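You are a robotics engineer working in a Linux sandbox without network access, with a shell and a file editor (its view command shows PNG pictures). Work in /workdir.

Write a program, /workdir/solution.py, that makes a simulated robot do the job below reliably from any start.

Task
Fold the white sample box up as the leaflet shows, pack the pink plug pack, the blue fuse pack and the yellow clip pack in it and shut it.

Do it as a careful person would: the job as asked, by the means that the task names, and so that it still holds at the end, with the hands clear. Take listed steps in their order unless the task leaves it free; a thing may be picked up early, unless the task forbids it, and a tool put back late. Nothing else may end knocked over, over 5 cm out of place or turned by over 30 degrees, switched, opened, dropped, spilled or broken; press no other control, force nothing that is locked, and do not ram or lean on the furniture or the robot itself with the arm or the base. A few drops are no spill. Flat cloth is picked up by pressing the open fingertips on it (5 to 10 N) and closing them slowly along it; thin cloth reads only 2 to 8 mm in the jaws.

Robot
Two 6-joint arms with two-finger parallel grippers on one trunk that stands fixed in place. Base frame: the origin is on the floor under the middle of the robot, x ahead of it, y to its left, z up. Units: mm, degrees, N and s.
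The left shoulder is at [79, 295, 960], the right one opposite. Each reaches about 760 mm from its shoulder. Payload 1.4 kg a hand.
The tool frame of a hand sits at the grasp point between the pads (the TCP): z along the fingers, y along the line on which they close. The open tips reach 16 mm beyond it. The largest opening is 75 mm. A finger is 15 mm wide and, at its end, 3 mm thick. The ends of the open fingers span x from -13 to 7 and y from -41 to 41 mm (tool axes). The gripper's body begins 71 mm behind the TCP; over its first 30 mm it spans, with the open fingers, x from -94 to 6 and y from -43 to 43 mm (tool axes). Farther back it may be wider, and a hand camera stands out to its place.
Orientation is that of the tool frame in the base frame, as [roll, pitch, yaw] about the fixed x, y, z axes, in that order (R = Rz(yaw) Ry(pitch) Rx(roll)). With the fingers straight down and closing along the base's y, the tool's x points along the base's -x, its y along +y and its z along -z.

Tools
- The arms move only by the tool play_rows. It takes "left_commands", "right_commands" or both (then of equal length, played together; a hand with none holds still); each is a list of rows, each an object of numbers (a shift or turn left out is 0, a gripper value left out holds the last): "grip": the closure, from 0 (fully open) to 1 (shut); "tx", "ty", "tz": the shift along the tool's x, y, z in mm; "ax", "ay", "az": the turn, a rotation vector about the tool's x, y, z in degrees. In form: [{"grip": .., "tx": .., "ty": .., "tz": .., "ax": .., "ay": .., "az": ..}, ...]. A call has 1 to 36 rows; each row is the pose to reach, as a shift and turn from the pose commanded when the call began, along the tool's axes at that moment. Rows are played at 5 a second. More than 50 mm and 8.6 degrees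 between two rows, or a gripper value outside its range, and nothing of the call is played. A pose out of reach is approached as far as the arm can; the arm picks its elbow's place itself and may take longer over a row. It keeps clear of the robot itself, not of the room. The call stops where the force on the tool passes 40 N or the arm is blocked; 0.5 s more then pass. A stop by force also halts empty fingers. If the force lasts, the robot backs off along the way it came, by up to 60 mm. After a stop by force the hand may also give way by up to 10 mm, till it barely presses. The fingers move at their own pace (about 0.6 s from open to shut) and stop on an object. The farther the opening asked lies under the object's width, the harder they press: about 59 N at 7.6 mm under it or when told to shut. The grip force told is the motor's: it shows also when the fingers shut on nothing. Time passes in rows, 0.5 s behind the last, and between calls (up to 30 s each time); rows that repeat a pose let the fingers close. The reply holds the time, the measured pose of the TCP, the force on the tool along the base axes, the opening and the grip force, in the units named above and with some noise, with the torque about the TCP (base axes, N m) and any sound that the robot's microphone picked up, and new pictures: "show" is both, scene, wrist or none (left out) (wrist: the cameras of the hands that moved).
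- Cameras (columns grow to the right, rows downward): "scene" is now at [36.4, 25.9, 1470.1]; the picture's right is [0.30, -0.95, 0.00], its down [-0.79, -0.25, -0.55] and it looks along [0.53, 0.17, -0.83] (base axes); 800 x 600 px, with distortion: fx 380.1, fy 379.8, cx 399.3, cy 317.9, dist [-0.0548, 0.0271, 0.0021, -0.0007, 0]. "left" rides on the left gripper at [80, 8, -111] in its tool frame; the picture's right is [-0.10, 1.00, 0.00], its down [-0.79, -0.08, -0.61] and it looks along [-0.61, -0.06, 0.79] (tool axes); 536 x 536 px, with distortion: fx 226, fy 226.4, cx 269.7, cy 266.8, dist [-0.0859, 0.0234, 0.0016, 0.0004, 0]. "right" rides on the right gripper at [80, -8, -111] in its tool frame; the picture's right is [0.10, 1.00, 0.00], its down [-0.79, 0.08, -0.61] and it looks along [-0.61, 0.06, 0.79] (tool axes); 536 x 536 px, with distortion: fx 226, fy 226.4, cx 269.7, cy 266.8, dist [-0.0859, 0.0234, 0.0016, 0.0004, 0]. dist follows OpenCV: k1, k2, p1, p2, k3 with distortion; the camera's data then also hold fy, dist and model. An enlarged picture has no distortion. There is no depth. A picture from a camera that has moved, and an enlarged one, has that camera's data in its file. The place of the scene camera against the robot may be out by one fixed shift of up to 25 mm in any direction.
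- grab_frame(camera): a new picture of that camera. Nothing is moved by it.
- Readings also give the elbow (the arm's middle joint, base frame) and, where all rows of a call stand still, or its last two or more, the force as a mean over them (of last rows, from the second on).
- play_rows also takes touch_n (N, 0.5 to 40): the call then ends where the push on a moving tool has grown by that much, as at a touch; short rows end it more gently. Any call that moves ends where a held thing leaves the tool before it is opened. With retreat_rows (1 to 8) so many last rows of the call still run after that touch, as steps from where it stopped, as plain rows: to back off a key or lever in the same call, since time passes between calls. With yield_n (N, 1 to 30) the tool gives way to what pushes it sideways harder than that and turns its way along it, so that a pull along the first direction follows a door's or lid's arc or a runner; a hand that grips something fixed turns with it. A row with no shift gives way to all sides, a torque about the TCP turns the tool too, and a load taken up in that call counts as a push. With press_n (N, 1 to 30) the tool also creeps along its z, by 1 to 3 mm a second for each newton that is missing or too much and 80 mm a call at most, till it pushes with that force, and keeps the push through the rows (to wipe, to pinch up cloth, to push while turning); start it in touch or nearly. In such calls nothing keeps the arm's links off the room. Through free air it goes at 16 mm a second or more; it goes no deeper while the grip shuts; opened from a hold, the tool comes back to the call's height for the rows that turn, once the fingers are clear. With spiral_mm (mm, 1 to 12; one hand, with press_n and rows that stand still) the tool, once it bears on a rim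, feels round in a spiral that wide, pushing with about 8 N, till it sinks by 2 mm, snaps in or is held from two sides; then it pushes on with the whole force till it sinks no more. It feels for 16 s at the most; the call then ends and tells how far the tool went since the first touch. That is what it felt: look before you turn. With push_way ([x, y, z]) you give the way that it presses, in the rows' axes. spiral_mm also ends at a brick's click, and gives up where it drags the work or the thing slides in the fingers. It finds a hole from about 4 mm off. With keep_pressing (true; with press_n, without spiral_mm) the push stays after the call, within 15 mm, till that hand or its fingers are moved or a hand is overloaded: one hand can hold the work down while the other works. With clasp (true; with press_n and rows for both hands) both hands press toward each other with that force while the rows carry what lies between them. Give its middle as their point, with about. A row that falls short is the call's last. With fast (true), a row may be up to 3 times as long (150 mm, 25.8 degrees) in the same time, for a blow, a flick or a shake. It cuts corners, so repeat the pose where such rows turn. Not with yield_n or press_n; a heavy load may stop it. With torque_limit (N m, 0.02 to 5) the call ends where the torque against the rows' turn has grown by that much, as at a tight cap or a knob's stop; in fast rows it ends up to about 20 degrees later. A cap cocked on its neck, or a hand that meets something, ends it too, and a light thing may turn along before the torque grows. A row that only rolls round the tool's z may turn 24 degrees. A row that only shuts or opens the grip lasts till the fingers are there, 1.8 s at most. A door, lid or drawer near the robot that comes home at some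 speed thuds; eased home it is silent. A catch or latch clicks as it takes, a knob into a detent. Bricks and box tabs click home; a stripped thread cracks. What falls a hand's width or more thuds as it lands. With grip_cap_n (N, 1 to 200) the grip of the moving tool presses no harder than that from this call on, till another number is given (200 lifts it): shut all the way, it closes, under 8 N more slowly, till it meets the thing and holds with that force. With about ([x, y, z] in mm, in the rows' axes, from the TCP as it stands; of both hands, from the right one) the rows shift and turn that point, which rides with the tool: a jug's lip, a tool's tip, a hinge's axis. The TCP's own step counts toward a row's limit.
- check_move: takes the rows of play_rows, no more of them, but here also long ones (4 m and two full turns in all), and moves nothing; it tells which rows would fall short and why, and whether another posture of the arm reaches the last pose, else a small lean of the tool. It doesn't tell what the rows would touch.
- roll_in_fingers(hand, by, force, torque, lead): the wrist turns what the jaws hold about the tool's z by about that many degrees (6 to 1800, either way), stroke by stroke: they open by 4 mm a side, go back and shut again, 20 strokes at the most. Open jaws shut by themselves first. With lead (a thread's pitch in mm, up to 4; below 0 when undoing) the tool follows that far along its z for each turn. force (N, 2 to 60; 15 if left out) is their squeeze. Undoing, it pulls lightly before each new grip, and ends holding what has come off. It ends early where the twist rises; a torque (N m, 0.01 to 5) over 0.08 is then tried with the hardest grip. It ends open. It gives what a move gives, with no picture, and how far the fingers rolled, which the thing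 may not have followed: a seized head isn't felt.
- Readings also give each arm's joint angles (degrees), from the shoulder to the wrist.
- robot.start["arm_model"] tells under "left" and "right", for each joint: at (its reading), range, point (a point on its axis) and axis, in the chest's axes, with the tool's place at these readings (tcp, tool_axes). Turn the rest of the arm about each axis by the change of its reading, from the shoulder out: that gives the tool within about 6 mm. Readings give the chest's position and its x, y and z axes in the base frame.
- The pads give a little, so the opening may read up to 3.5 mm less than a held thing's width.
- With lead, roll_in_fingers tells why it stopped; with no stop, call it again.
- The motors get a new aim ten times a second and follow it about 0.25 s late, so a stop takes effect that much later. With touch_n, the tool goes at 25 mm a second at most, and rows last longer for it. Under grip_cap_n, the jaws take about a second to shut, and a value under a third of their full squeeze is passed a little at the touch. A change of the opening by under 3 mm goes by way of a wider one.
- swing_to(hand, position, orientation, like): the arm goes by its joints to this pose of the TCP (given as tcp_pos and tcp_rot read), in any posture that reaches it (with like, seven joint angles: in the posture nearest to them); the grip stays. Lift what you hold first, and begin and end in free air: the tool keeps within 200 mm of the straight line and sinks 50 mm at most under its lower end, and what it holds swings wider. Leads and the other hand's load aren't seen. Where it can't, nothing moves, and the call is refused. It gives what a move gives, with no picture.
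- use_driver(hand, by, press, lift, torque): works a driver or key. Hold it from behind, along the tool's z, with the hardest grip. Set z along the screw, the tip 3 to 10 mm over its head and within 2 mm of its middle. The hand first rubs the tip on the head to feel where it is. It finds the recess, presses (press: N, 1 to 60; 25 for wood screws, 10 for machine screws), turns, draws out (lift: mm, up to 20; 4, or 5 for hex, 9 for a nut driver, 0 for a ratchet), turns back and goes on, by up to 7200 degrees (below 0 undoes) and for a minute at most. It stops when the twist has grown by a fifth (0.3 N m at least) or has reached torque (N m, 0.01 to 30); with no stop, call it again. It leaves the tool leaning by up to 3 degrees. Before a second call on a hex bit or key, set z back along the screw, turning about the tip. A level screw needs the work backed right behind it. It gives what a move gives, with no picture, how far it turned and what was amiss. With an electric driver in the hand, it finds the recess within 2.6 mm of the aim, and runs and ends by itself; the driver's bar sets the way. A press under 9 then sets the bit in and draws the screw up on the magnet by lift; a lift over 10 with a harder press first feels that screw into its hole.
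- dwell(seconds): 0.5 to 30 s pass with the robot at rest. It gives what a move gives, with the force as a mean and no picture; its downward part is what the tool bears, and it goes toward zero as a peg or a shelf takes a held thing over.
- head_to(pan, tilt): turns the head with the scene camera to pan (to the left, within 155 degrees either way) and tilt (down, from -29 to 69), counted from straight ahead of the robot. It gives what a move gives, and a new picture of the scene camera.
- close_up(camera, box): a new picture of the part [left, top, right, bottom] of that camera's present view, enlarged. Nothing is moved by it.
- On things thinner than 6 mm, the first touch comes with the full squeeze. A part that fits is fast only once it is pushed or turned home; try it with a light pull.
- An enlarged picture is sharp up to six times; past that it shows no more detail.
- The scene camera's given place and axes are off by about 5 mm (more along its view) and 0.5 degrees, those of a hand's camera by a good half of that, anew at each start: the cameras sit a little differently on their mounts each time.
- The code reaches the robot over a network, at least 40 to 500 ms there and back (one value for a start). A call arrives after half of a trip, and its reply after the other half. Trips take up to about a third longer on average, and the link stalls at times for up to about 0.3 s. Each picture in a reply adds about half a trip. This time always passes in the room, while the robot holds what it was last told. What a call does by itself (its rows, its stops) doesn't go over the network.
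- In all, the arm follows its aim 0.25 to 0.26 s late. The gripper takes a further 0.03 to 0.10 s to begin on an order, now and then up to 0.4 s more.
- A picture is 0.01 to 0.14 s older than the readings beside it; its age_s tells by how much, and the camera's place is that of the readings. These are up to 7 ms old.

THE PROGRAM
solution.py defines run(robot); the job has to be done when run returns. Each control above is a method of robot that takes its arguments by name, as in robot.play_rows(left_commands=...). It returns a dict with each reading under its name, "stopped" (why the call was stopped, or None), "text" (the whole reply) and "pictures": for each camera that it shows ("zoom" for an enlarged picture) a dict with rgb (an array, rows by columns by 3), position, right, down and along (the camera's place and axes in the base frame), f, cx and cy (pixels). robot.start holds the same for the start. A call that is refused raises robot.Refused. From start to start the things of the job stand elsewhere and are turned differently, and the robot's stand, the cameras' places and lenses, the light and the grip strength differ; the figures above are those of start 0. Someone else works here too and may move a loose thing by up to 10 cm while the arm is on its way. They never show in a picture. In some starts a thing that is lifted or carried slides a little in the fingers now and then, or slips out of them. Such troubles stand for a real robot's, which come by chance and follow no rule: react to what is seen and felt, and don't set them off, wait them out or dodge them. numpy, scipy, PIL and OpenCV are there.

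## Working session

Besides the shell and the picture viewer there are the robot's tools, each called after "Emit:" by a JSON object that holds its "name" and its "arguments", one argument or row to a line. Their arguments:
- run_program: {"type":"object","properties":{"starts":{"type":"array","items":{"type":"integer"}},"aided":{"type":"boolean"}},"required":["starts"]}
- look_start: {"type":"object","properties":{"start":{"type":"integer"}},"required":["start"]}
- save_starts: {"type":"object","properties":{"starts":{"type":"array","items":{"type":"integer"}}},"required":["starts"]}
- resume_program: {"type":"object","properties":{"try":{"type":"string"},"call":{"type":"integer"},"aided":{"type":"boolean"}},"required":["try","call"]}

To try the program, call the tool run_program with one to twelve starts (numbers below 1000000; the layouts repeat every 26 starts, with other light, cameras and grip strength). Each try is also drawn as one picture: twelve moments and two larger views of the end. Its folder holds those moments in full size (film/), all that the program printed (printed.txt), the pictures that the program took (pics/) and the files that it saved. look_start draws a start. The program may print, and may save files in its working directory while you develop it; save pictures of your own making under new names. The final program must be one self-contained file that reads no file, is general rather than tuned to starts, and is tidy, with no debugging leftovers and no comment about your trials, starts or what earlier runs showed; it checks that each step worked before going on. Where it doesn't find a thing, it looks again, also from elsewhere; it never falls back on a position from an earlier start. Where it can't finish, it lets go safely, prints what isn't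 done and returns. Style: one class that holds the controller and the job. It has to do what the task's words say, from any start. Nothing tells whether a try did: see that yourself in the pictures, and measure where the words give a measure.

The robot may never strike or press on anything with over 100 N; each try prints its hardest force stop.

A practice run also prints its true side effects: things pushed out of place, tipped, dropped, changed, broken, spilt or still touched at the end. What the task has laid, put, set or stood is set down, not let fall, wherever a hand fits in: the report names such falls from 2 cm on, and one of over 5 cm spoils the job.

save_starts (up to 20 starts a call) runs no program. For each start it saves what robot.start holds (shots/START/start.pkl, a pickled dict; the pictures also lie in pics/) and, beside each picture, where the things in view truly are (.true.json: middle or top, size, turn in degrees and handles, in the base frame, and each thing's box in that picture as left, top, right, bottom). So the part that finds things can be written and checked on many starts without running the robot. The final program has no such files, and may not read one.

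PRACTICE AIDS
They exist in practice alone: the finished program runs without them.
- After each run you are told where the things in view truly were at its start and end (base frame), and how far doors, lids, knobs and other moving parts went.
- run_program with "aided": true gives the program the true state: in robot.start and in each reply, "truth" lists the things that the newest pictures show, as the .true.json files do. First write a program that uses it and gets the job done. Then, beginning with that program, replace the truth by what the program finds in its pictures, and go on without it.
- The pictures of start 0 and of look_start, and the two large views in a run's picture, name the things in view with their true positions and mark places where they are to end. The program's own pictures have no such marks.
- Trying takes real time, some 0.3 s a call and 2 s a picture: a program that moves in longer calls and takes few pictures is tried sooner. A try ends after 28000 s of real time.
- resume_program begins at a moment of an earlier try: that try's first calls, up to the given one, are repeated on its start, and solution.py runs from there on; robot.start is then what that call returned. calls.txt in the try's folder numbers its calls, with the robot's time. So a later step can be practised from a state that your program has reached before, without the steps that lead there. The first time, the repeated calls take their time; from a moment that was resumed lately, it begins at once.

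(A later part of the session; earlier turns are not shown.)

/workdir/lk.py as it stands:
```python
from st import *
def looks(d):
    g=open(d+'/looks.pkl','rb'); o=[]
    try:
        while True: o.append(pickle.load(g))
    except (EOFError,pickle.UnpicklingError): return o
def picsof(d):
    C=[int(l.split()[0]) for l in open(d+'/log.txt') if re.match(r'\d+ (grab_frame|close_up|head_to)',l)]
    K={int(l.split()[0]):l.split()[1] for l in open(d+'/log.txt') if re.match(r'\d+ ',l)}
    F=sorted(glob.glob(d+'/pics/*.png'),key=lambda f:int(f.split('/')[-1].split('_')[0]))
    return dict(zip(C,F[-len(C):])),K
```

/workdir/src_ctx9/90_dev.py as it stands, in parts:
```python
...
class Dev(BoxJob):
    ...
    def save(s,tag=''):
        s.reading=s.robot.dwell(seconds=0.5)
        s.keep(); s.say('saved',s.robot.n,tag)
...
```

View /tmp/m.png

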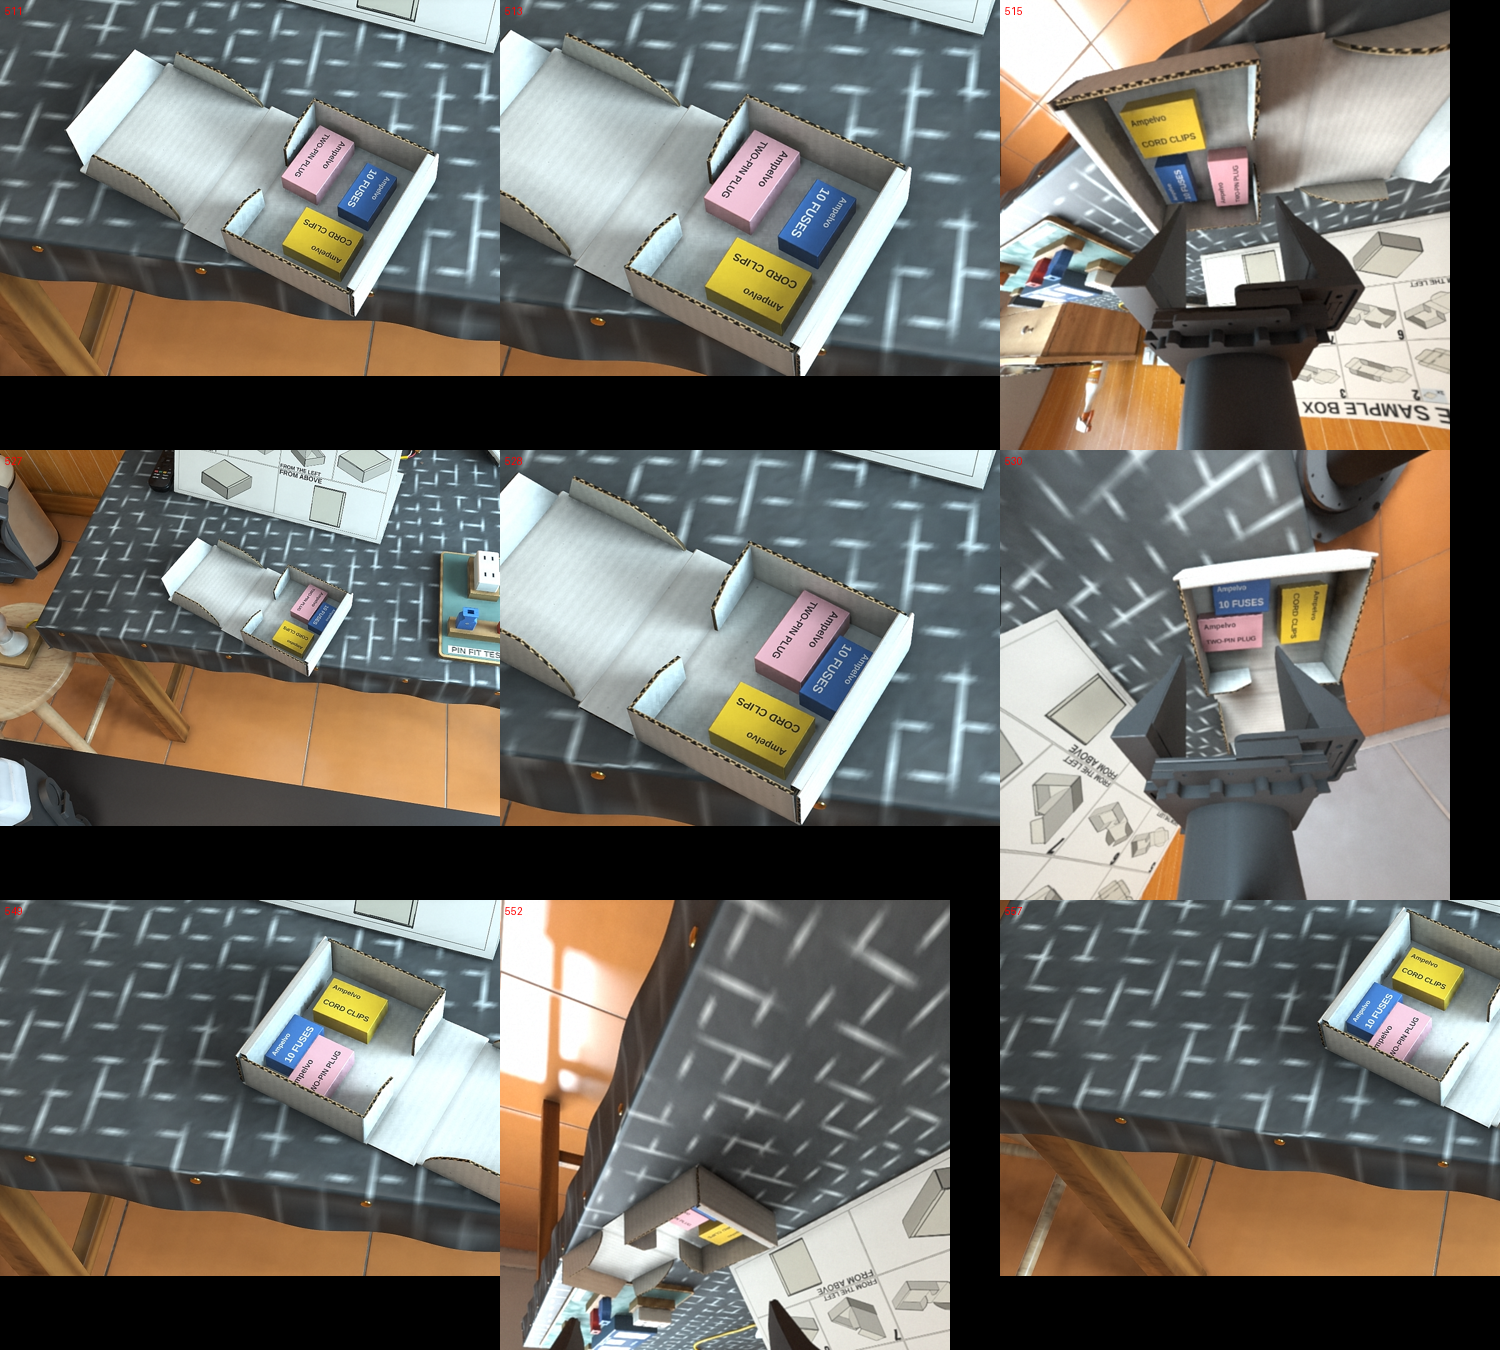

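```bash
cd /workdir; cat src/10_arm.py; cat src/35_shift.py; cat src/15_room.py
```

```text
    # ---------------------------------------------------------------- the arms

    def read_pose(self, hand):
        roll, pitch, yaw = self.reading[hand + "_tcp_rot"]
        return pose(self.reading[hand + "_tcp_pos"], turn("z", yaw) @ turn("y", pitch) @ turn("x", roll))

    def forward(self, hand, joints):
        """The tool's pose in the base frame at these joint angles."""
        q = np.radians(joints)
        upper, fore, wrist = q[..., 1], q[..., 1] + q[..., 2] - np.radians(ELBOW_BEND), q[..., 1:4].sum(-1)
        out = SHOULDER_OUT + UPPER_ARM * np.sin(upper) + FOREARM * np.sin(fore) + WRIST_LINK * np.sin(wrist)
        up = UPPER_ARM * np.cos(upper) + FOREARM * np.cos(fore) + WRIST_LINK * np.cos(wrist)
        rotation = (turn("z", joints[..., 0]) @ turn("y", np.degrees(wrist)) @ turn("x", joints[..., 4])
                    @ turn("z", joints[..., 5]))
        centre = self.shoulder[hand] + np.stack([out * np.cos(q[..., 0]), out * np.sin(q[..., 0]), up], -1)
        return pose(centre + rotation @ WRIST_TO_TCP, rotation)

    def inverse(self, hand, poses):
        """The joint angles for poses in the base frame; out of reach, the elbow leaves its range."""
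        x, z = poses[..., :3, 0], poses[..., :3, 2]
        centre = poses[..., :3, 3] - poses[..., :3, :3] @ WRIST_TO_TCP - self.shoulder[hand]
        swing = np.arctan2(centre[..., 1], centre[..., 0])
        radial = np.stack([np.cos(swing), np.sin(swing), 0 * swing], -1)
        across = np.cross([0, 0, 1], radial)
        wrist = np.arctan2((z * radial).sum(-1), z[..., 2]) % (2 * np.pi)
        lean = -np.arcsin(np.clip((z * across).sum(-1), -1, 1))
        unrolled = unit(np.cross(across, z))
        roll = np.arctan2((np.cross(unrolled, x) * z).sum(-1), (unrolled * x).sum(-1))
        out = (centre * radial).sum(-1) - SHOULDER_OUT - WRIST_LINK * np.sin(wrist)
        up = centre[..., 2] - WRIST_LINK * np.cos(wrist)
        stretch = (out ** 2 + up ** 2 - UPPER_ARM ** 2 - FOREARM ** 2) / (2 * UPPER_ARM * FOREARM)
        bend = np.arccos(np.clip(stretch, -1, 1)) - np.arccosh(np.maximum(stretch, 1))
        upper = np.arctan2(out, up) - np.arctan2(FOREARM * np.sin(bend), UPPER_ARM + FOREARM * np.cos(bend))
        elbow = bend + np.radians(ELBOW_BEND)
        return np.degrees(np.stack([swing, upper, elbow, wrist - upper - elbow, lean, roll], -1))

    def true_pose(self, hand, read):
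        """Where the tool truly is in the table frame when the motors read this pose."""
        return self.arm_base[hand] @ self.forward(hand, self.inverse(hand, read) + self.joint_error[hand])

    def joints_for(self, hand, poses):
        return self.inverse(hand, inv(self.arm_base[hand]) @ poses) - self.joint_error[hand]

    @staticmethod
    def within_range(joints, margin):
        """The nearest joint angles that the arm can take; an overstretched arm is drawn in along itself."""
        joints = joints + np.maximum(JOINT_LOW[2] + margin - joints[..., 2:3], 0) * [0, -0.49, 1, -0.51, 0, 0]
        return np.clip(joints, JOINT_LOW + margin, JOINT_HIGH - margin)

    def where(self, hand):
        return self.true_pose(hand, self.read_pose(hand))

    def aim(self, hand):
        return self.arm_base[hand] @ self.forward(hand, self.aimed[hand] + self.joint_error[hand])

    def force(self, hand):
        """The force on the tool along the box's axes."""
        force = self.reading.get(hand + "_mean force") or self.reading[hand + "_wrist_force"]
        return (self.table @ self.box)[:3, :3].T @ force

    def pushing(self, hand, tools, forces, point_in_tool=(0, 0, TIP), most=MOST_GIVE):
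        """The poses to ask for so that the soft arm stays at poses and pushes with forces, both in the box frame."""
        frame = inv(self.box) @ self.arm_base[hand]
        joints = self.inverse(hand, inv(frame) @ tools)
        nudged = frame @ self.forward(hand, joints[..., None, :] + np.vstack([np.zeros(6), np.eye(6)]) * 0.01)
        tips = nudged[..., :3, 3] + (nudged[..., :3, :3] * np.asarray(point_in_tool)[..., None, None, :]).sum(-1)
        levers = (tips[..., 1:, :] - tips[..., :1, :]) / 1000 / np.radians(0.01)
        turns = (levers * np.asarray(forces, float)[..., None, :]).sum(-1) / JOINT_STIFFNESS
        give = 950 * norm((levers * turns[..., None]).sum(-2), axis=-1, keepdims=True)
        return frame @ self.forward(hand, joints + np.degrees(turns) / np.maximum(give / most, 1))

    @staticmethod
    def spread(start, poses, step, angle=7.0):
        """Poses along straight lines through the given ones, at most a row apart."""
        rows = []
        for goal in poses:
            whole = to_step(inv(start) @ goal)
            count = max(1, int(np.ceil(max(norm(whole[:3]) / step, norm(whole[3:]) / angle) - 0.05)))
            rows += list(start @ from_step(np.outer(np.arange(1, count + 1) / count, whole)))
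            start = goal
        return rows

    def rows_for(self, hand, tools, step, openings):
        """The motor poses and grips of the rows that lead through poses in the box frame.

        The motors are asked for a little more than the aim, against sag and friction; the last aim and lead are
        returned too.
        """
        rows, grips, last, aimed, lead = [self.command[hand]], [], self.aim(hand), self.aimed[hand], self.lead[hand]
        for tool, width in zip(self.box @ np.array(tools), np.broadcast_to(openings, len(tools))):
            for joints in self.within_range(self.joints_for(hand, np.array(self.spread(last, [tool], step))), 0.5):
                parts = 1 + int(abs(joints - aimed)[2] / np.interp(joints[2], (40, 80), ELBOW_STEPS))
                for change in [(joints - aimed) / parts] * parts:
                    aimed = aimed + change
                    lead = lead + (JOINT_LAG * np.sign(change) - self.sag[hand] - lead) * (1 - np.exp(-abs(change)))
                    rows += self.spread(rows[-1], [self.forward(hand, aimed + lead)], 47.0, 8.1)
            grips, last = grips + [1 - float(width) / FULL_OPENING] * (len(rows) - 1 - len(grips)), tool
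        return rows[1:], grips, aimed, lead

    def move(self, hand, tools, step=30.0, opening=None, rest=0, **options):
        """Lead a hand through poses in the box frame, with one opening or one for each; False if it was stopped."""
        rows, grips, aimed, lead = self.rows_for(hand, list(tools) or [inv(self.box) @ self.aim(hand)], step,
                                                 self.opening[hand] if opening is None else opening)
        rows, grips = np.array(rows + rows[-1:] * rest), grips + grips[-1:] * rest
        self.opening[hand] = (1 - grips[-1]) * FULL_OPENING
        for first in range(0, len(rows), MOST_ROWS):
            steps = to_step(inv(self.command[hand]) @ rows[first:first + MOST_ROWS]).tolist()
            commands = [dict(zip(("tx", "ty", "tz", "ax", "ay", "az"), s), grip=g) for s, g in zip(steps, grips[first:])]
            self.reading = self.robot.play_rows(**{hand + "_commands": commands}, **options)
            self.clicks += self.reading["text"].count("click")
            self.command[hand], self.aimed[hand], self.lead[hand] = rows[first:first + MOST_ROWS][-1], aimed, lead
            for halted in HANDS if self.reading["stopped"] else [hand] * (hand + " hand out of reach" in self.reading["text"]):
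                self.commanded(halted, self.read_pose(halted))
                self.unsure.add(halted)
            if self.reading["stopped"]:
                self.stops += 1
                return False
        return True

    def push(self, hand, *course, **options):
        """Move a hand, and break the attempt off if it is stopped."""
        if not self.move(hand, *course, **options):
            raise Astray("the %s hand was stopped" % hand)

    def wait(self, seconds):
        self.reading = self.robot.dwell(seconds=seconds)

    def commanded(self, hand, command):
        self.command[hand], self.lead[hand] = command, -self.sag[hand]
        self.aimed[hand] = self.inverse(hand, command) + self.sag[hand]

    def swing(self, hand, goal):
        """Go by the joints to a pose in the base frame; False if the arm finds no way."""
        angles = Rotation.from_matrix(goal[:3, :3]).as_euler("xyz", degrees=True)
        try:
            self.reading = self.robot.swing_to(hand=hand, position=goal[:3, 3].tolist(), orientation=angles.tolist())
        except self.robot.Refused:
            return False
        self.commanded(hand, self.read_pose(hand) if self.reading["stopped"] else goal)
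        self.unsure.discard(hand)
        return True

    def regain(self, hand):
        """After a stop it isn't known which pose the rows count from; set it anew, a little higher."""
        for _ in range(3):
            joints = self.within_range(self.inverse(hand, pose([0, 0, 10]) @ self.read_pose(hand)), 3)
            if self.swing(hand, self.forward(hand, joints)):
                return
            self.move(hand, [pose([0, 0, 30]) @ inv(self.box) @ self.where(hand)])

    def tip(self, hand):
        """Where the middle between a hand's fingertips is in the box frame."""
        return apply(inv(self.box) @ self.where(hand), (0, 0, TIP))

    def settle(self, hand, within):
        """In free air, learn how the arm sags, and make up for what the fingertips are still off their aim."""
        for attempt in range(5):
            short = np.clip(self.aimed[hand] - self.inverse(hand, self.read_pose(hand)), -1, 1)
            off = norm(apply(inv(self.box) @ self.aim(hand), (0, 0, TIP)) - self.tip(hand))
            self.sag[hand] = self.sag[hand] - 0.25 * short * (attempt == 0 and hand not in self.unsure)
            if off < within:
                return
            if off > 20 or hand in self.unsure:
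                raise Astray("the %s hand did not get to its place" % hand)
            self.lead[hand] = self.lead[hand] + 0.8 * short
            self.move(hand, [])
    # ---------------------------------------------------------------- bringing the box within reach

    def ground_room(self, points):
        """How much room a fingertip has at points of the box frame: beside the packs, and where the table surely is."""
        on_table = 2 * (-4 - outside(self.ground, apply(self.box, points)))
        return np.minimum(np.where(points[..., 2] > 0, np.inf, on_table), self.pack_gap(points, self.unstowed()) - 9)

    def bearing(self, shifts):
        """By how much the box's middle would lie safely on the table after each of some shifts."""
        return -35 - outside(self.ground, moved_by(self.box @ shifts, [(0, -30, 0), (0, 75, 0)])).max(1)

    def step_room(self, step, shifts):
        """How much room there would be for a step after each of some shifts; the empty box may be nearer to the edge."""
        return np.minimum(self.work_room(step, shifts), self.bearing(shifts) + 12 * (step != "lid"))

    def work_room(self, step, shifts):
        """How much room the hands would have for a step after each of some shifts of the box."""
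        if step in PINCHES:
            width, places = PINCHES[step]
            rows = [(-2, FULL_OPENING, 0, PINCH_PUSH, PINCH_PULL, 0), (26, 30, 0, PINCH_PUSH, PINCH_PULL, 0)]
            frames = [shifts @ self.crease_frame(step, along) for along in places[-2:]]
            ways = product(HANDS, frames, (1, -1), TILTS)
            return np.max([self.pinch_room(way, 70 - width, rows)[1].min(-1) for way in ways], 0)
        if step.endswith(" ear"):
            courses = self.ear_courses(step)[1]
            best = courses[np.argsort(-self.ear_room(step, courses))[:4]]
            return np.max([self.ear_room(step, shifts[:, None] @ course) for course in best], 0) - 2
        strokes, spots = STRADDLES[step]
        rooms = [np.max([self.straddle_room((hand, shifts @ self.crease_frame(panel), flip, tilt), rows) - 0.2 * abs(tilt)
                         for tilt in range(-32, 33, 8)], 0) for (hand, panel, flip), rows in strokes.items()]
        return np.min(rooms + [self.ground_room(moved_by(shifts, spots)).min(-1)], 0)

    def shift_costs(self, shifts):
        """What speaks against each of some shifts of the box; the first of them is none.

        The box may hang over the table's edge, and nudge a pack that surely stays on the table.
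        """
        stages = np.stack([shifts, from_step(to_step(shifts) / 2)])
        edges = moved_by(self.box @ stages, self.box_points()[::2])
        toward_robot = self.ground - 300 * self.leaflet[:3, 0]
        within = 6 - outside(np.vstack([self.ground, toward_robot]), edges).max((0, 2))
        before_trunk = apply(self.table, edges)[..., 0].min((0, 2)) - TRUNK_FRONT
        rooms, steps = np.transpose([within, before_trunk, self.bearing(shifts)]), abs(to_step(shifts))
        costs = np.where((rooms < np.minimum(rooms[0], 0)).any(1), np.inf, 0.04 * norm(steps[:, :2], axis=1) + 0.1 * steps[:, 5])
        for name in self.unstowed():
            nudged = self.pack_gap(apply(inv(self.box), edges), [name]).min((0, 2))
            stays = outside(self.ground, (self.box @ shifts @ inv(self.box) @ self.packs[name][0])[:, :3, 3]) < -22
            costs += np.where(nudged < min(4, max(nudged[0], 0.1)), np.where(stays, 9, np.inf), 0)
        return np.r_[0, costs[1:]]

    def best_shift(self, steps):
        """The least shift of the box that makes room for a step and, if it can, for those that follow."""
        x, y, yaw = (np.r_[0, a.ravel()] for a in np.meshgrid(range(-132, 73, 12), range(-120, 76, 15), range(-36, 37, 6)))
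        shifts = pose(np.c_[x, y, 0 * x], turn("z", yaw))
        costs = self.shift_costs(shifts)
        shifts, costs = shifts[costs < np.inf], costs[costs < np.inf]
        first, *later = (self.step_room(step, shifts) for step in steps)
        merits = np.minimum(first, 10) + 3 * np.minimum(first, 5) + 0.4 * sum(np.clip(room, -15, 8) for room in later)
        best = np.argsort(costs - merits)[:12]
        return shifts[max(best, key=lambda k: merits[k] - costs[k] + (k > 0) * 2 * min(self.side_grip(shifts[k])[0], 0))]

    def side_grip(self, shift):
        """The best way to hold a side from above through a shift: its merit, hand and pose."""
        plans = []
        for side, hand, y, flip, tilt in product(("near side", "far side"), HANDS, (0, 20, -20), (1, -1), TILTS):
            sign = np.sign(PANELS[side][1][0])
            grasp = placed(apply(self.panel_pose(side), (101 * sign, y, CARD / 2)), turn("y", sign * (90 - self.angle[side]))
                           @ turn("x", tilt) @ turn("z", 90 * flip) @ DOWN, (0, 0, 8))
            ends = np.array([grasp @ pose([0, 0, -35]), grasp, shift @ grasp, shift @ grasp @ pose([0, 0, -50])])
            if self.angle[side] >= 45:
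                room = min(self.reach_room(hand, ends).min(), self.world_gap(self.bulk(hand, ends, 30)).min(), 20)
                plans.append((room - 0.2 * abs(tilt) - 0.1 * abs(y) + 3 * (hand == "left") - 2 * sign, hand, grasp))
        return max(plans, key=lambda p: p[0])

    def slide_box(self, shift):
        """Take the box by a side and slide it over the table."""
        _, hand, grasp = self.side_grip(shift)
        self.approach(hand, grasp @ pose([0, 0, -35]), 34)
        self.push(hand, [grasp], 10.0)
        self.push(hand, [], opening=0, rest=4, grip_cap_n=30)
        self.push(hand, [pose([0, 0, 2]) @ shift @ grasp], 6.0, rest=1)
        self.box = self.box @ shift
        self.settle(hand, 4)
        self.push(hand, [grasp] * 4 + [grasp @ pose([0, 0, -50])], 15.0, 34)

    def make_room(self, *steps):
        """Slide the box, if need be, to where there is room for the first of some steps; more room after many setbacks."""
        for _ in range(3):
            if self.angle["near side"] < 45 or self.step_room(steps[0], pose()[None])[0] > 2 * max(self.setbacks - 5, 0):
                return
            shift = self.best_shift(steps)
            if apart(shift, pose()) < 1:
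                return
            self.attempt(lambda: self.slide_box(shift), [])

    # ---------------------------------------------------------------- keeping clear

    @staticmethod
    def finger_balls(opening):
        """Balls (x, y, z, radius in the tool frame) that fill the two fingers."""
        balls = []
        for back in (1.4, 5, 10, 16, 23, 31, 40, 50, 61, 74):
            radius = np.interp(back, (0, 28, 55, 75), (1.35, 3.3, 8.5, 12))
            edge = np.interp(back, (0, 61, 72), (-6, -66, -92))
            for x in np.linspace(7 - radius, edge + radius, 3 + int(back / 14)):
                balls += [(x, s * (opening / 2 + radius), 16 - back, radius) for s in (-1, 1)]
        return np.array(balls)

    def bulk(self, hand, tools, opening):
        """Centres and radii of balls that fill a hand and its forearm, for tool poses in the box frame."""
        balls = [(x, y, -86, 17) for x in (-79, -56, -32, -9) for y in (-28, 0, 28)]
        balls += [(-44, 0, -115, 31), (-44, 0, -140, 31), (-44, 0, -166, 36), (88, 9 if hand == "left" else -9, -122, 20)]
        balls = np.vstack([self.finger_balls(opening), balls, [(x, 0, -128, 11) for x in range(-5, 70, 17)]])
        centres = moved_by(tools, balls[:, :3])
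        q = np.radians(self.inverse(hand, inv(self.arm_base[hand]) @ self.box @ tools))[..., None, :]
        upper, fore, wrist = q[..., 1], q[..., 1] + q[..., 2] - np.radians(ELBOW_BEND), q[..., 1:4].sum(-1)
        along, down, out, radii = np.array([(1, 1, 45, 36), (1, 0.5, 35, 32), (1, 0, 0, 46), (0.8, 0, 0, 46), (0.6, 0, 0, 48),
                                            (0.4, 0, 0, 52), (0.2, 0, 0, 60), (0, 0, 0, 70)]).T
        reach = (SHOULDER_OUT + UPPER_ARM * np.sin(upper) + along * FOREARM * np.sin(fore)
                 + down * WRIST_LINK * np.sin(wrist) - out * np.cos(wrist))
        up = (UPPER_ARM * np.cos(upper) + along * FOREARM * np.cos(fore)
              + down * WRIST_LINK * np.cos(wrist) + out * np.sin(wrist))
        arm = self.shoulder[hand] + np.stack([reach * np.cos(q[..., 0]), reach * np.sin(q[..., 0]), up], -1)
        return np.concatenate([centres, apply(inv(self.box) @ self.arm_base[hand], arm)], -2), np.r_[balls[:, 3], radii]

    @staticmethod
    def gap(one, other):
        """The least distance between two sets of balls; the first may hold many poses."""
        (a, ra), (b, rb) = one, other
        squares = (a ** 2).sum(-1)[..., None] + (b ** 2).sum(-1) - 2 * a @ b.T
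        return (np.sqrt(np.maximum(squares, 0)) - rb - ra[:, None]).min((-1, -2))

    def panel_pose(self, name, angles=None):
        """What takes a panel from the flat blank to its place in the box frame.

        The rim's angle is the mean of its two creases', which give way by turns as it is rolled over.
        """
        parent, point, axis, _ = PANELS[name]
        if parent is None:
            return pose()
        crease = pose([*point, CARD / 2], turn("z", np.degrees(np.arctan2(axis[1], axis[0]))))
        angle = {**self.angle, **(angles or {})}["rim" if name == "inner" else name]
        angle += {"rim": 1, "inner": -1}.get(name, 0) * np.interp(angle, (0, 15, 33, 57), (0, -5, 17, 0))
        return self.panel_pose(parent, angles) @ crease @ pose(rotation=turn("x", angle)) @ inv(crease)

    def box_points(self, angles=None):
        """Points along the edges of all panels, in the box frame."""
        return np.vstack([apply(self.panel_pose(n, angles), self.rim_points(tuple(p[3]), 8.0)[0]) for n, p in PANELS.items()])

    def pack_gap(self, points, names=PACKS):
        """How far points of the box frame are from the nearest of some packs."""
        gaps = [norm(np.maximum(abs(apply(inv(place) @ self.box, points)) - size / 2, 0), axis=-1)
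                for name, (place, size) in self.packs.items() if name in names]
        return np.min(gaps + [np.full(points.shape[:-1], np.inf)], 0)

    def card_gap(self, bulk, names=PANELS, angles=None):
        """The least distance from a hand's balls to some panels."""
        gaps = []
        for name in names:
            local = apply(inv(self.panel_pose(name, angles)), bulk[0])
            gaps.append(np.hypot(np.maximum(outside(PANELS[name][3], local), 0), local[..., 2] - CARD / 2) - CARD / 2 - bulk[1])
        return np.min(gaps, (0, -1))

    def trunk_gap(self, points):
        """How far points of the box frame are from the robot's trunk."""
        x, _, z = np.moveaxis(apply(self.table @ self.box, points), -1, 0)
        return np.hypot(np.maximum(x - TRUNK_FRONT, 0), np.maximum(z - TRUNK_TOP, 0))

    def world_gap(self, bulk):
        """The least distance from a hand's balls to the robot's trunk and to what stands around the box."""
        centres, radii = apply(self.box, bulk[0]), bulk[1]
        clutter = np.interp(norm(centres[..., :2], axis=-1), (150, 160, 290, 300), (0, 20, 20, 65))
        above = np.where(radii > 10, centres[..., 2] - clutter, np.inf)
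        behind = -apply(inv(self.leaflet @ pose(rotation=turn("y", LEAFLET_LEAN))), centres)[..., 0]
        return (np.min([self.trunk_gap(bulk[0]), above, behind], 0) - radii).min(-1)

    def other_gap(self, hand, bulk):
        """The least distance from a hand's balls to the other hand, as it stands and as it is aimed."""
        hand = other(hand)
        return np.min([self.gap(bulk, self.bulk(hand, inv(self.box) @ tool, self.opening[hand]))
                       for tool in (self.where(hand), self.aim(hand))], 0)

    def reach_room(self, hand, tools):
        """How much room an arm has at poses in the box frame, in its joints and before the trunk, weighed like a distance."""
        joints = self.joints_for(hand, self.box @ tools)
        rooms, bend = 3 * np.minimum(joints - JOINT_LOW, JOINT_HIGH - joints), np.radians(joints[..., 2] - ELBOW_BEND)
        rooms[..., 2] = (UPPER_ARM + FOREARM) / 8 * bend * abs(bend) - 10
        return np.minimum(rooms.min(-1), 3 * (self.trunk_gap(moved_by(tools, HAND_ENDS)).min(-1) - 25))

    def hand_room(self, hand, tools, opening):
        """How much room a hand has at some poses, in its joints and among what stands around."""
        return np.minimum(self.reach_room(hand, tools) - 3, self.world_gap(self.bulk(hand, tools, opening)))

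    def travel(self, hand, goal, opening, within=2.5):
        """Go up, over the box and the other hand, and down to a pose in the box frame."""
        if self.holder == hand:
            self.let_up(hand)
        if hand in self.unsure or norm((self.aim(hand) - self.where(hand))[:3, 3]) > 12:
            self.regain(hand)
        start, frame = inv(self.box) @ self.aim(hand), inv(self.box) @ self.arm_base[hand]
        parked = self.inverse(hand, PARKED[hand]) + self.joint_error[hand]
        ways, height = [], max(self.box_points()[:, 2].max(), 20) + 55
        for detour in (0.0, 0.3, 0.6, 1.0):
            ends = [pose([0, 0, max(0, height - p[2, 3])]) @ p for p in (start, goal)]
            a, b = self.within_range(self.inverse(hand, inv(frame) @ ends), 2)
            t = np.linspace(0, 1, 2 + int((abs(a - b).max() + detour * abs(a - parked).max()) / 14))[:, None]
            way = frame @ self.forward(hand, a + (b - a) * t + 4 * t * (1 - t) * detour * (parked - (a + b) / 2))
            bulk = self.bulk(hand, way, max(opening, self.opening[hand]))
            gaps = np.min([self.world_gap(bulk), self.other_gap(hand, bulk) - 10, self.card_gap(bulk)], 0)
            ways.append((min(gaps.min(), gaps[0] - 2, gaps[-1] - 2, 15), -detour, list(way)))
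        way = max(ways, key=lambda w: w[:2])[2] + [goal]
        self.push(hand, way, 40.0, [self.opening[hand]] + [opening] * (len(way) - 1))
        self.settle(hand, within)

    def park(self, hand):
        if norm(self.command[hand][:3, 3] - PARKED[hand][:3, 3]) > 30:
            self.travel(hand, inv(self.box) @ self.true_pose(hand, PARKED[hand]), self.opening[hand], np.inf)

    def clear_hands(self):
        """Let go of whatever is gripped and park both hands, the holding one last."""
        for hand in sorted(HANDS, key=lambda h: h == self.holder) * 3:
            width = self.reading[hand + "_gripper_width"]
            try:
                if width > self.opening[hand] + 2:
                    self.move(hand, [], opening=min(width + 12, FULL_OPENING), rest=3)
                self.park(hand)
            except (Astray, self.robot.Refused) as why:
                print("Parking again:", why)
```

```bash
cd /workdir; awk '/pinch rim/{p=1} p' runs/083_start232/log.txt | grep '^#\|stopped\|force' | cut -c1-170 | head -150
```

```text
#   pinch rim 30 ('left', array([   0. , -104.6]), (1, 15)) inset 24
# 236   glance 0.77 [ 0.7 -2.7  0. ]
238 play_rows 733.8 [([-0.3, 0.0, -0.4], 56.3), ([0.5, -0.7, -0.4], 0.0)] ['stopped in row 17 (left hand): the held thing left the tool; the commanded pose is now the mea
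# 238   ASTRAY Astray the left hand was stopped
# 242   glance 0.69 [-0.1  1.2  0.9]
# 242 LOOK t738/996/132 0.85 0.69 c0.54 [-85.3   3.5   0.8] rim=6 
#   slide [ 12. -45.  12.]
# 246   glance 0.78 [-0.7  0.7 -0.1]
# 252 LOOK t767/1030/137 0.82  [-74.9 -39.3  13. ]  
#   slide [ 12. -30.  -6.]
# 254   glance 0.77 [-1.4  0.  -0.2]
# 260 LOOK t788/1057/143 0.82  [-57.1 -63.2   7.1]  
#   way front ('right', 'front', 1) 24
# 266   glance 0.76 [ 0.3 -0.6  0.1]
#   follow right [101   0 -45   0   0   2]
# 270     r [   8.6 -164.1   18.9] F [-3. -1.  3.] w0  
# 271     r [  10.  -161.1   18.5] F [-0. -1.  3.] w0  
# 272     r [  10.2 -161.2   18. ] F [-0. -0.  4.] w0  
# 273     r [   8.7 -161.5   15.4] F [-1. -0.  1.] w0  
# 274     r [   7.9 -161.5   11.7] F [-3. -1.  7.] w0  
#   off [-3.   1.5  9.6]
#   follow right [ 64.  68. -35.   0.   0.   0.]
# 275     r [   4.5 -160.4    9.2] F [0. 0. 0.] w0  
# 276     r [   6.2 -161.2   10.9] F [ 0.  1. -1.] w0  
# 277     r [   6.4 -151.3   11.3] F [-6. -4.  3.] w0  
# 278     r [   6.6 -151.    11.9] F [-0. -3.  1.] w0  
# 279     r [   6.5 -150.4   11.2] F [-2. -7.  2.] w0  
# 280     r [   7.7 -136.5   34.2] F [ -6. -11.   5.] w0  
# 281     r [  5.6 -87.6  61.3] F [-1. -1.  1.] w0  
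# 282     r [  8.6 -91.8  60.9] F [-1.  0.  0.] w0  
# 283     r [  7.  -97.1  55.1] F [-1. -0.  0.] w0  
# 284     r [   7.6 -101.7   52.8] F [1. 0. 1.] w0  
# 285     r [   7.9 -103.8   55.6] F [-0. -1. -0.] w0  
# 286     r [  6.8 -89.7  67.6] F [-0. -0. -0.] w0  
# 287     r [  1.9 -75.8  72. ] F [-2. -2.  0.] w0  
# 288     r [  0.2 -57.5  66.3] F [-2. -1.  0.] w0  
# 289     r [  3.5 -57.3  69.9] F [-2. -1. -0.] w0  
# 290     r [  4.9 -57.9  72.8] F [-2. -1. -0.] w0  
# 291     r [  5.6 -83.5  72.4] F [ 0.  1. -0.] w0  
# 292     r [   5.2 -126.3   67.2] F [ 1.  1. -0.] w0  
#   off [-0.9 -1.2 -3.1]
# 297   glance 0.61 [-0.8  3.3  0.4]
# 297   glance 0.61 [-0.8  3.3  0.4]
# 297   glance 0.61 [-0.8  3.3  0.4]
# 297 LOOK t846/1197/173 0.81 0.61 c0.31 [-57.5 -62.7   7.3] front=1 rim=15 
#   way front ('right', 'front', 1) 28
# 299   glance 0.65 [ 0.6 -0.7  0.2]
#   follow right [101   0 -45   0   0   2]
# 303     r [   5.3 -166.4   12.4] F [-1. -0.  1.] w0  
# 304     r [   7.7 -163.3    7. ] F [-2. -0.  4.] w0  
#   off [-1.5  1.5  4.6]
#   follow right [ 64.   66.6 -35.    0.    0.    0. ]
# 305     r [   5.7 -162.8    8.4] F [-1. -0. -0.] w0  
# 306     r [   6.2 -163.1   10.3] F [ 0.  0. -0.] w0  
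# 307     r [   8.3 -140.5   17.6] F [ 0. -0. -0.] w0  
# 308     r [   7.3 -143.4   13.7] F [2. 1. 0.] w0  
# 309     r [   6.7 -124.    32.9] F [ 0. -2. -1.] w0  
# 310     r [   5.9 -117.3   45.8] F [ 3. -1. -2.] w0  
# 311     r [   6.5 -114.    55.1] F [-1. -2. -2.] w0  
# 312     r [  8.  -89.1  70.7] F [-3. -1.  0.] w0  
# 313     r [  0.9 -73.   75.7] F [-1. -1. -0.] w0  
# 314     r [  0.7 -58.6  68.3] F [-2. -1.  0.] w0  
# 315     r [  3.5 -57.8  70.5] F [-1. -1.  0.] w0  
# 316     r [  8.2 -86.1  72.6] F [ 3.  3. -1.] w0  
# 317     r [   5.4 -128.8   67.1] F [ 0. -0.  0.] w0  
#   off [ 1.4 -0.8 -2.2]
# 322   glance 0.65 [-0.6  3.5  0.5]
# 322   glance 0.65 [-0.3  3.3  0.6]
# 322   glance 0.65 [-0.6  3.5  0.5]
# 322 LOOK t916/1296/199 0.83 0.65 c0.27 [-57.8 -62.8   7.4] front=2 rim=20 
#   way front ('right', 'front', 1) 28
# 324   glance 0.54 [ 0.7 -1.4  0. ]
#   follow right [101   0 -45   0   0   2]
# 328     r [   5.2 -165.    12.1] F [0. 0. 0.] w0  
# 329     r [   6.9 -164.2    7. ] F [-0. -0.  4.] w0  
#   off [-0.7  0.7  4.7]
#   follow right [ 64.   66.7 -35.    0.    0.    0. ]
# 330     r [   3.8 -162.9    8.1] F [ 2. -0. -0.] w0  
# 331     r [   4.6 -162.6   10.2] F [ 2. -0. -1.] w0  
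# 332     r [   8.3 -139.9   19. ] F [-2. -1.  1.] w0  
# 333     r [   7.5 -141.7   13.9] F [0. 1. 1.] w0  
# 334     r [   6.3 -124.8   34.1] F [-1. -1. -0.] w0  
# 335     r [   5.4 -117.8   45.7] F [ 1. -2. -2.] w0  
# 336     r [   6.1 -113.5   53.9] F [-1. -3. -2.] w0  
# 337     r [  9.4 -92.9  70.1] F [-0.  0. -0.] w0  
# 338     r [  3.6 -70.9  79. ] F [-0. -0. -0.] w0  
# 339     r [ -0.6 -56.6  66.1] F [-2. -1. -0.] w0  
# 340     r [  2.8 -58.1  69.5] F [-2. -1. -0.] w0  
# 341     r [  5.5 -57.8  73.6] F [-1. -1. -0.] w0  
# 342     r [  5.8 -84.2  72.3] F [ 2.  2. -0.] w0  
# 343     r [   6.2 -128.8   68.1] F [0. 0. 1.] w0  
#   off [ 1.4  0.  -1.2]
# 348   glance 0.60 [-0.8  3.5  0.4]
# 348   glance 0.57 [3.1 3.  1.6]
# 348   glance 0.60 [-0.8  3.5  0.4]
# 348 LOOK t986/1409/222 0.83 0.6 c0.28 [-58.1 -62.8   7.4] front=2 rim=20 
#   way front ('right', 'front', 1) 28
# 350   glance 0.52 [ 0.3 -2.  -0.1]
#   follow right [101   0 -45   0   0   2]
# 354     r [   5.1 -165.    13. ] F [-2.  0. -1.] w0  
# 355     r [   9.4 -162.9    7.1] F [-1. -0.  4.] w0  
#   off [-2.   3.3  4.7]
#   follow right [ 64.   66.7 -35.    0.    0.    0. ]
# 356     r [   8.  -162.     9.1] F [ 1.  1. -0.] w0  
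# 357     r [   6.9 -161.6   11.2] F [ 0. -0. -0.] w0  
# 358     r [   3.8 -141.2   14.6] F [-1. -0.  0.] w0  
# 359     r [   7.7 -122.    35.7] F [-2. -2. -0.] w0  
# 360     r [   7.4 -116.6   47.3] F [ 1. -1. -1.] w0  
# 361     r [   7.7 -112.8   56.1] F [-1. -1. -1.] w0  
# 362     r [  8.  -98.4  67.4] F [-0. -2. -0.] w0  
# 363     r [  2.1 -69.4  79.8] F [-1. -1. -0.] w0  
# 364     r [ -1.6 -55.6  66.6] F [-2. -1.  0.] w0  
# 365     r [  2.2 -56.5  70.5] F [-2. -1. -0.] w0  
# 366     r [  5.2 -59.   73.4] F [-1. -0. -0.] w0  
# 367     r [  6.2 -85.2  71.6] F [-1. -0. -0.] w0  
# 368     r [   7.1 -127.5   67.9] F [ 2.  0. -0.] w0  
#   off [ 0.1  0.9 -1.5]
# 373   glance 0.63 [-0.6  3.3  0.5]
# 373   glance 0.62 [-0.6  3.3  0.5]
# 373   glance 0.63 [-0.6  3.3  0.5]
# 373 LOOK t1052/1530/248 0.83 0.63 c0.25 [-58.3 -62.8   7.4] front=5 rim=20 
#   slide [  0. -30.   0.]
# 375   glance 0.77 [0.6 0.  0.5]
# 381 LOOK t1092/1563/252 0.74  [-56.7 -92.1   7.7]  
#   way front ('right', 'front', 1) 20
# 383   glance 0.70 [-0.6 -2.7 -0.2]
#   follow right [101   0 -45   0   0   2]
# 386     r [   7.3 -165.8   12. ] F [-3. -0.  0.] w0  
# 387     r [   7.9 -164.8    6.3] F [-2. -1.  4.] w0  
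#   off [0.6 1.3 4.6]
#   follow right [ 64.   66.6 -35.    0.    0.    0. ]
# 388     r [   7.  -165.1    8.2] F [ 0. -1.  0.] w0  
# 389     r [   6.3 -161.9    8.4] F [ 2. -0. -1.] w0  
# 390     r [   4.1 -141.8   11.7] F [-0. -1. -0.] w0  
# 391     r [   9.5 -122.1   35.9] F [-0. -0. -1.] w0  
# 392     r [   9.5 -122.5   35.7] F [ 2. -1. -1.] w0  
# 393     r [   7.6 -118.6   43.2] F [ 4. -1. -2.] w0  
# 394     r [   6.9 -113.5   52.6] F [-1. -1. -1.] w0  
# 395     r [  7.1 -98.4  66.7] F [-0. -2. -2.] w0  
# 396     r [  2.8 -68.2  77. ] F [-1. -0.  0.] w0  
# 397     r [  0.5 -55.3  66.4] F [-2. -1.  0.] w0  
# 398     r [  4.  -56.   71.8] F [-2. -1. -0.] w0  
# 399     r [  8.3 -84.7  72.3] F [3. 2. 0.] w0  
# 400     r [   7.3 -128.7   66.3] F [3. 2. 0.] w0  
#   off [ 1.8  0.7 -2.3]
# 405   glance 0.64 [-0.1  3.3  0.5]
# 405   glance 0.64 [-0.3  3.2  0.4]
# 405   glance 0.64 [-0.1  3.3  0.5]
# 405 LOOK t1138/1690/281 0.81 0.64 c0.45 [-57.6 -92.5   7.5] front=10 rim=16 
# FRONT FAILED the box's front wall would not rise
```

```bash
cd /workdir; grep -h -A0 'LOOK' runs/083_start232/log.txt | cut -c1-150 | sed -n 1,40p; ls runs/083_start232 runs/083_start232/film; cat > /tmp/e.py <<'E'
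from lk import *
from PIL import Image, ImageDraw
d='runs/083_start232'
P,K=picsof(d)
ks=[k for k in P if 240<=k<=406]
print(ks)
ks=[241,242,260,295,297,320,322,403,405]
W=Image.new('RGB',(1800,1350))
for i,k in enumerate(ks):
    if k not in P: continue
    im=Image.open(P[k]); im.thumbnail((600,450)); ImageDraw.Draw(im).text((5,5),str(k),fill=(255,0,0)); W.paste(im,(i%3*600,i//3*450))
W.save('/tmp/m.png')
E
PYTHONPATH=$PYTHONPATH:. python3 /tmp/e.py
```

```text
# 25 LOOK t54/84/12 0.9  [-0.9  0.   0. ]  
--
# 43 LOOK t92/131/17 0.9  [-0.9  0.   0. ]  
--
# 51 LOOK t120/169/21 0.87 0.79 c0.56 [-0.6  0.   0. ] NS=22 
--
# 61 LOOK t136/196/25 0.89 0.85 c0.56 [-1.1  0.   0. ] NS=22 
--
# 71 LOOK t168/244/30 0.87 0.85 c0.42 [-0.   0.3  0.1] NS=49 
--
# 81 LOOK t210/288/34 0.88 0.85 c0.39 [-0.   0.3  0.1] NS=67 
--
# 91 LOOK t251/329/39 0.88 0.85 c0.38 [-0.3  0.3  0.1] NS=77 
--
# 100 LOOK t283/374/45 0.82 0.67 c0.52 [-0.6  0.3  0.1] FS=20 
--
# 109 LOOK t318/414/51 0.84 0.69 c0.53 [-26.1   0.5   0.7] FS=38 
--
# 121 LOOK t356/456/55 0.78 0.68 c0.58 [-27.    0.8   0.7] FS=77 
--
# 143 LOOK t406/529/68 0.23 0.9 0.86 0.7 c0.57 [-69.4 -28.8  10.2] FS=76 FBE=3 
--
# 161 LOOK t471/601/76 0.88 0.7 c0.53 [-69.4 -28.8  10.2] FS=67 FBE=95 
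--
# 176 LOOK t524/662/85 0.92 0.84 c0.49 [-69.1 -28.8  10.3] NS=68 NBE=91 
--
# 185 LOOK t553/701/93 0.78  [-76.   -1.7  -2.1]  
--
# 201 LOOK t600/789/103 0.74 0.8 c0.44 [-76.   -1.7  -2.1] FS=71 FFE=83 
--
# 213 LOOK t645/863/112 0.87 0.87 c0.30 [-75.7  -1.4  -2. ] NS=68 NFE=84 
--
# 221 LOOK t674/902/117 0.82 0.77 c0.44 [-73.7  -0.9  -2.5] FS=78 
--
# 225 LOOK t691/919/119 0.8  [-73.7  -1.   -2.5]  
--
# 232 LOOK t714/948/125 0.88 0.87 c0.39 [-85.8   2.3   0.7] NS=79 
--
# 242 LOOK t738/996/132 0.85 0.69 c0.54 [-85.3   3.5   0.8] rim=6 
--
runs/083_start232:
calls.txt
film
film.png
log.txt
looks.pkl
pics
printed.txt
solution.py
states.pkl

runs/083_start232/film:
00_0s.png
01_48s.png
02_81s.png
03_127s.png
04_168s.png
05_262s.png
06_337s.png
07_485s.png
08_602s.png
09_841s.png
10_1014s.png
11_1139s.png
[241, 242, 246, 252, 254, 260, 266, 296, 297, 299, 321, 322, 324, 347, 348, 350, 372, 373, 375, 381, 383, 404, 405]
```

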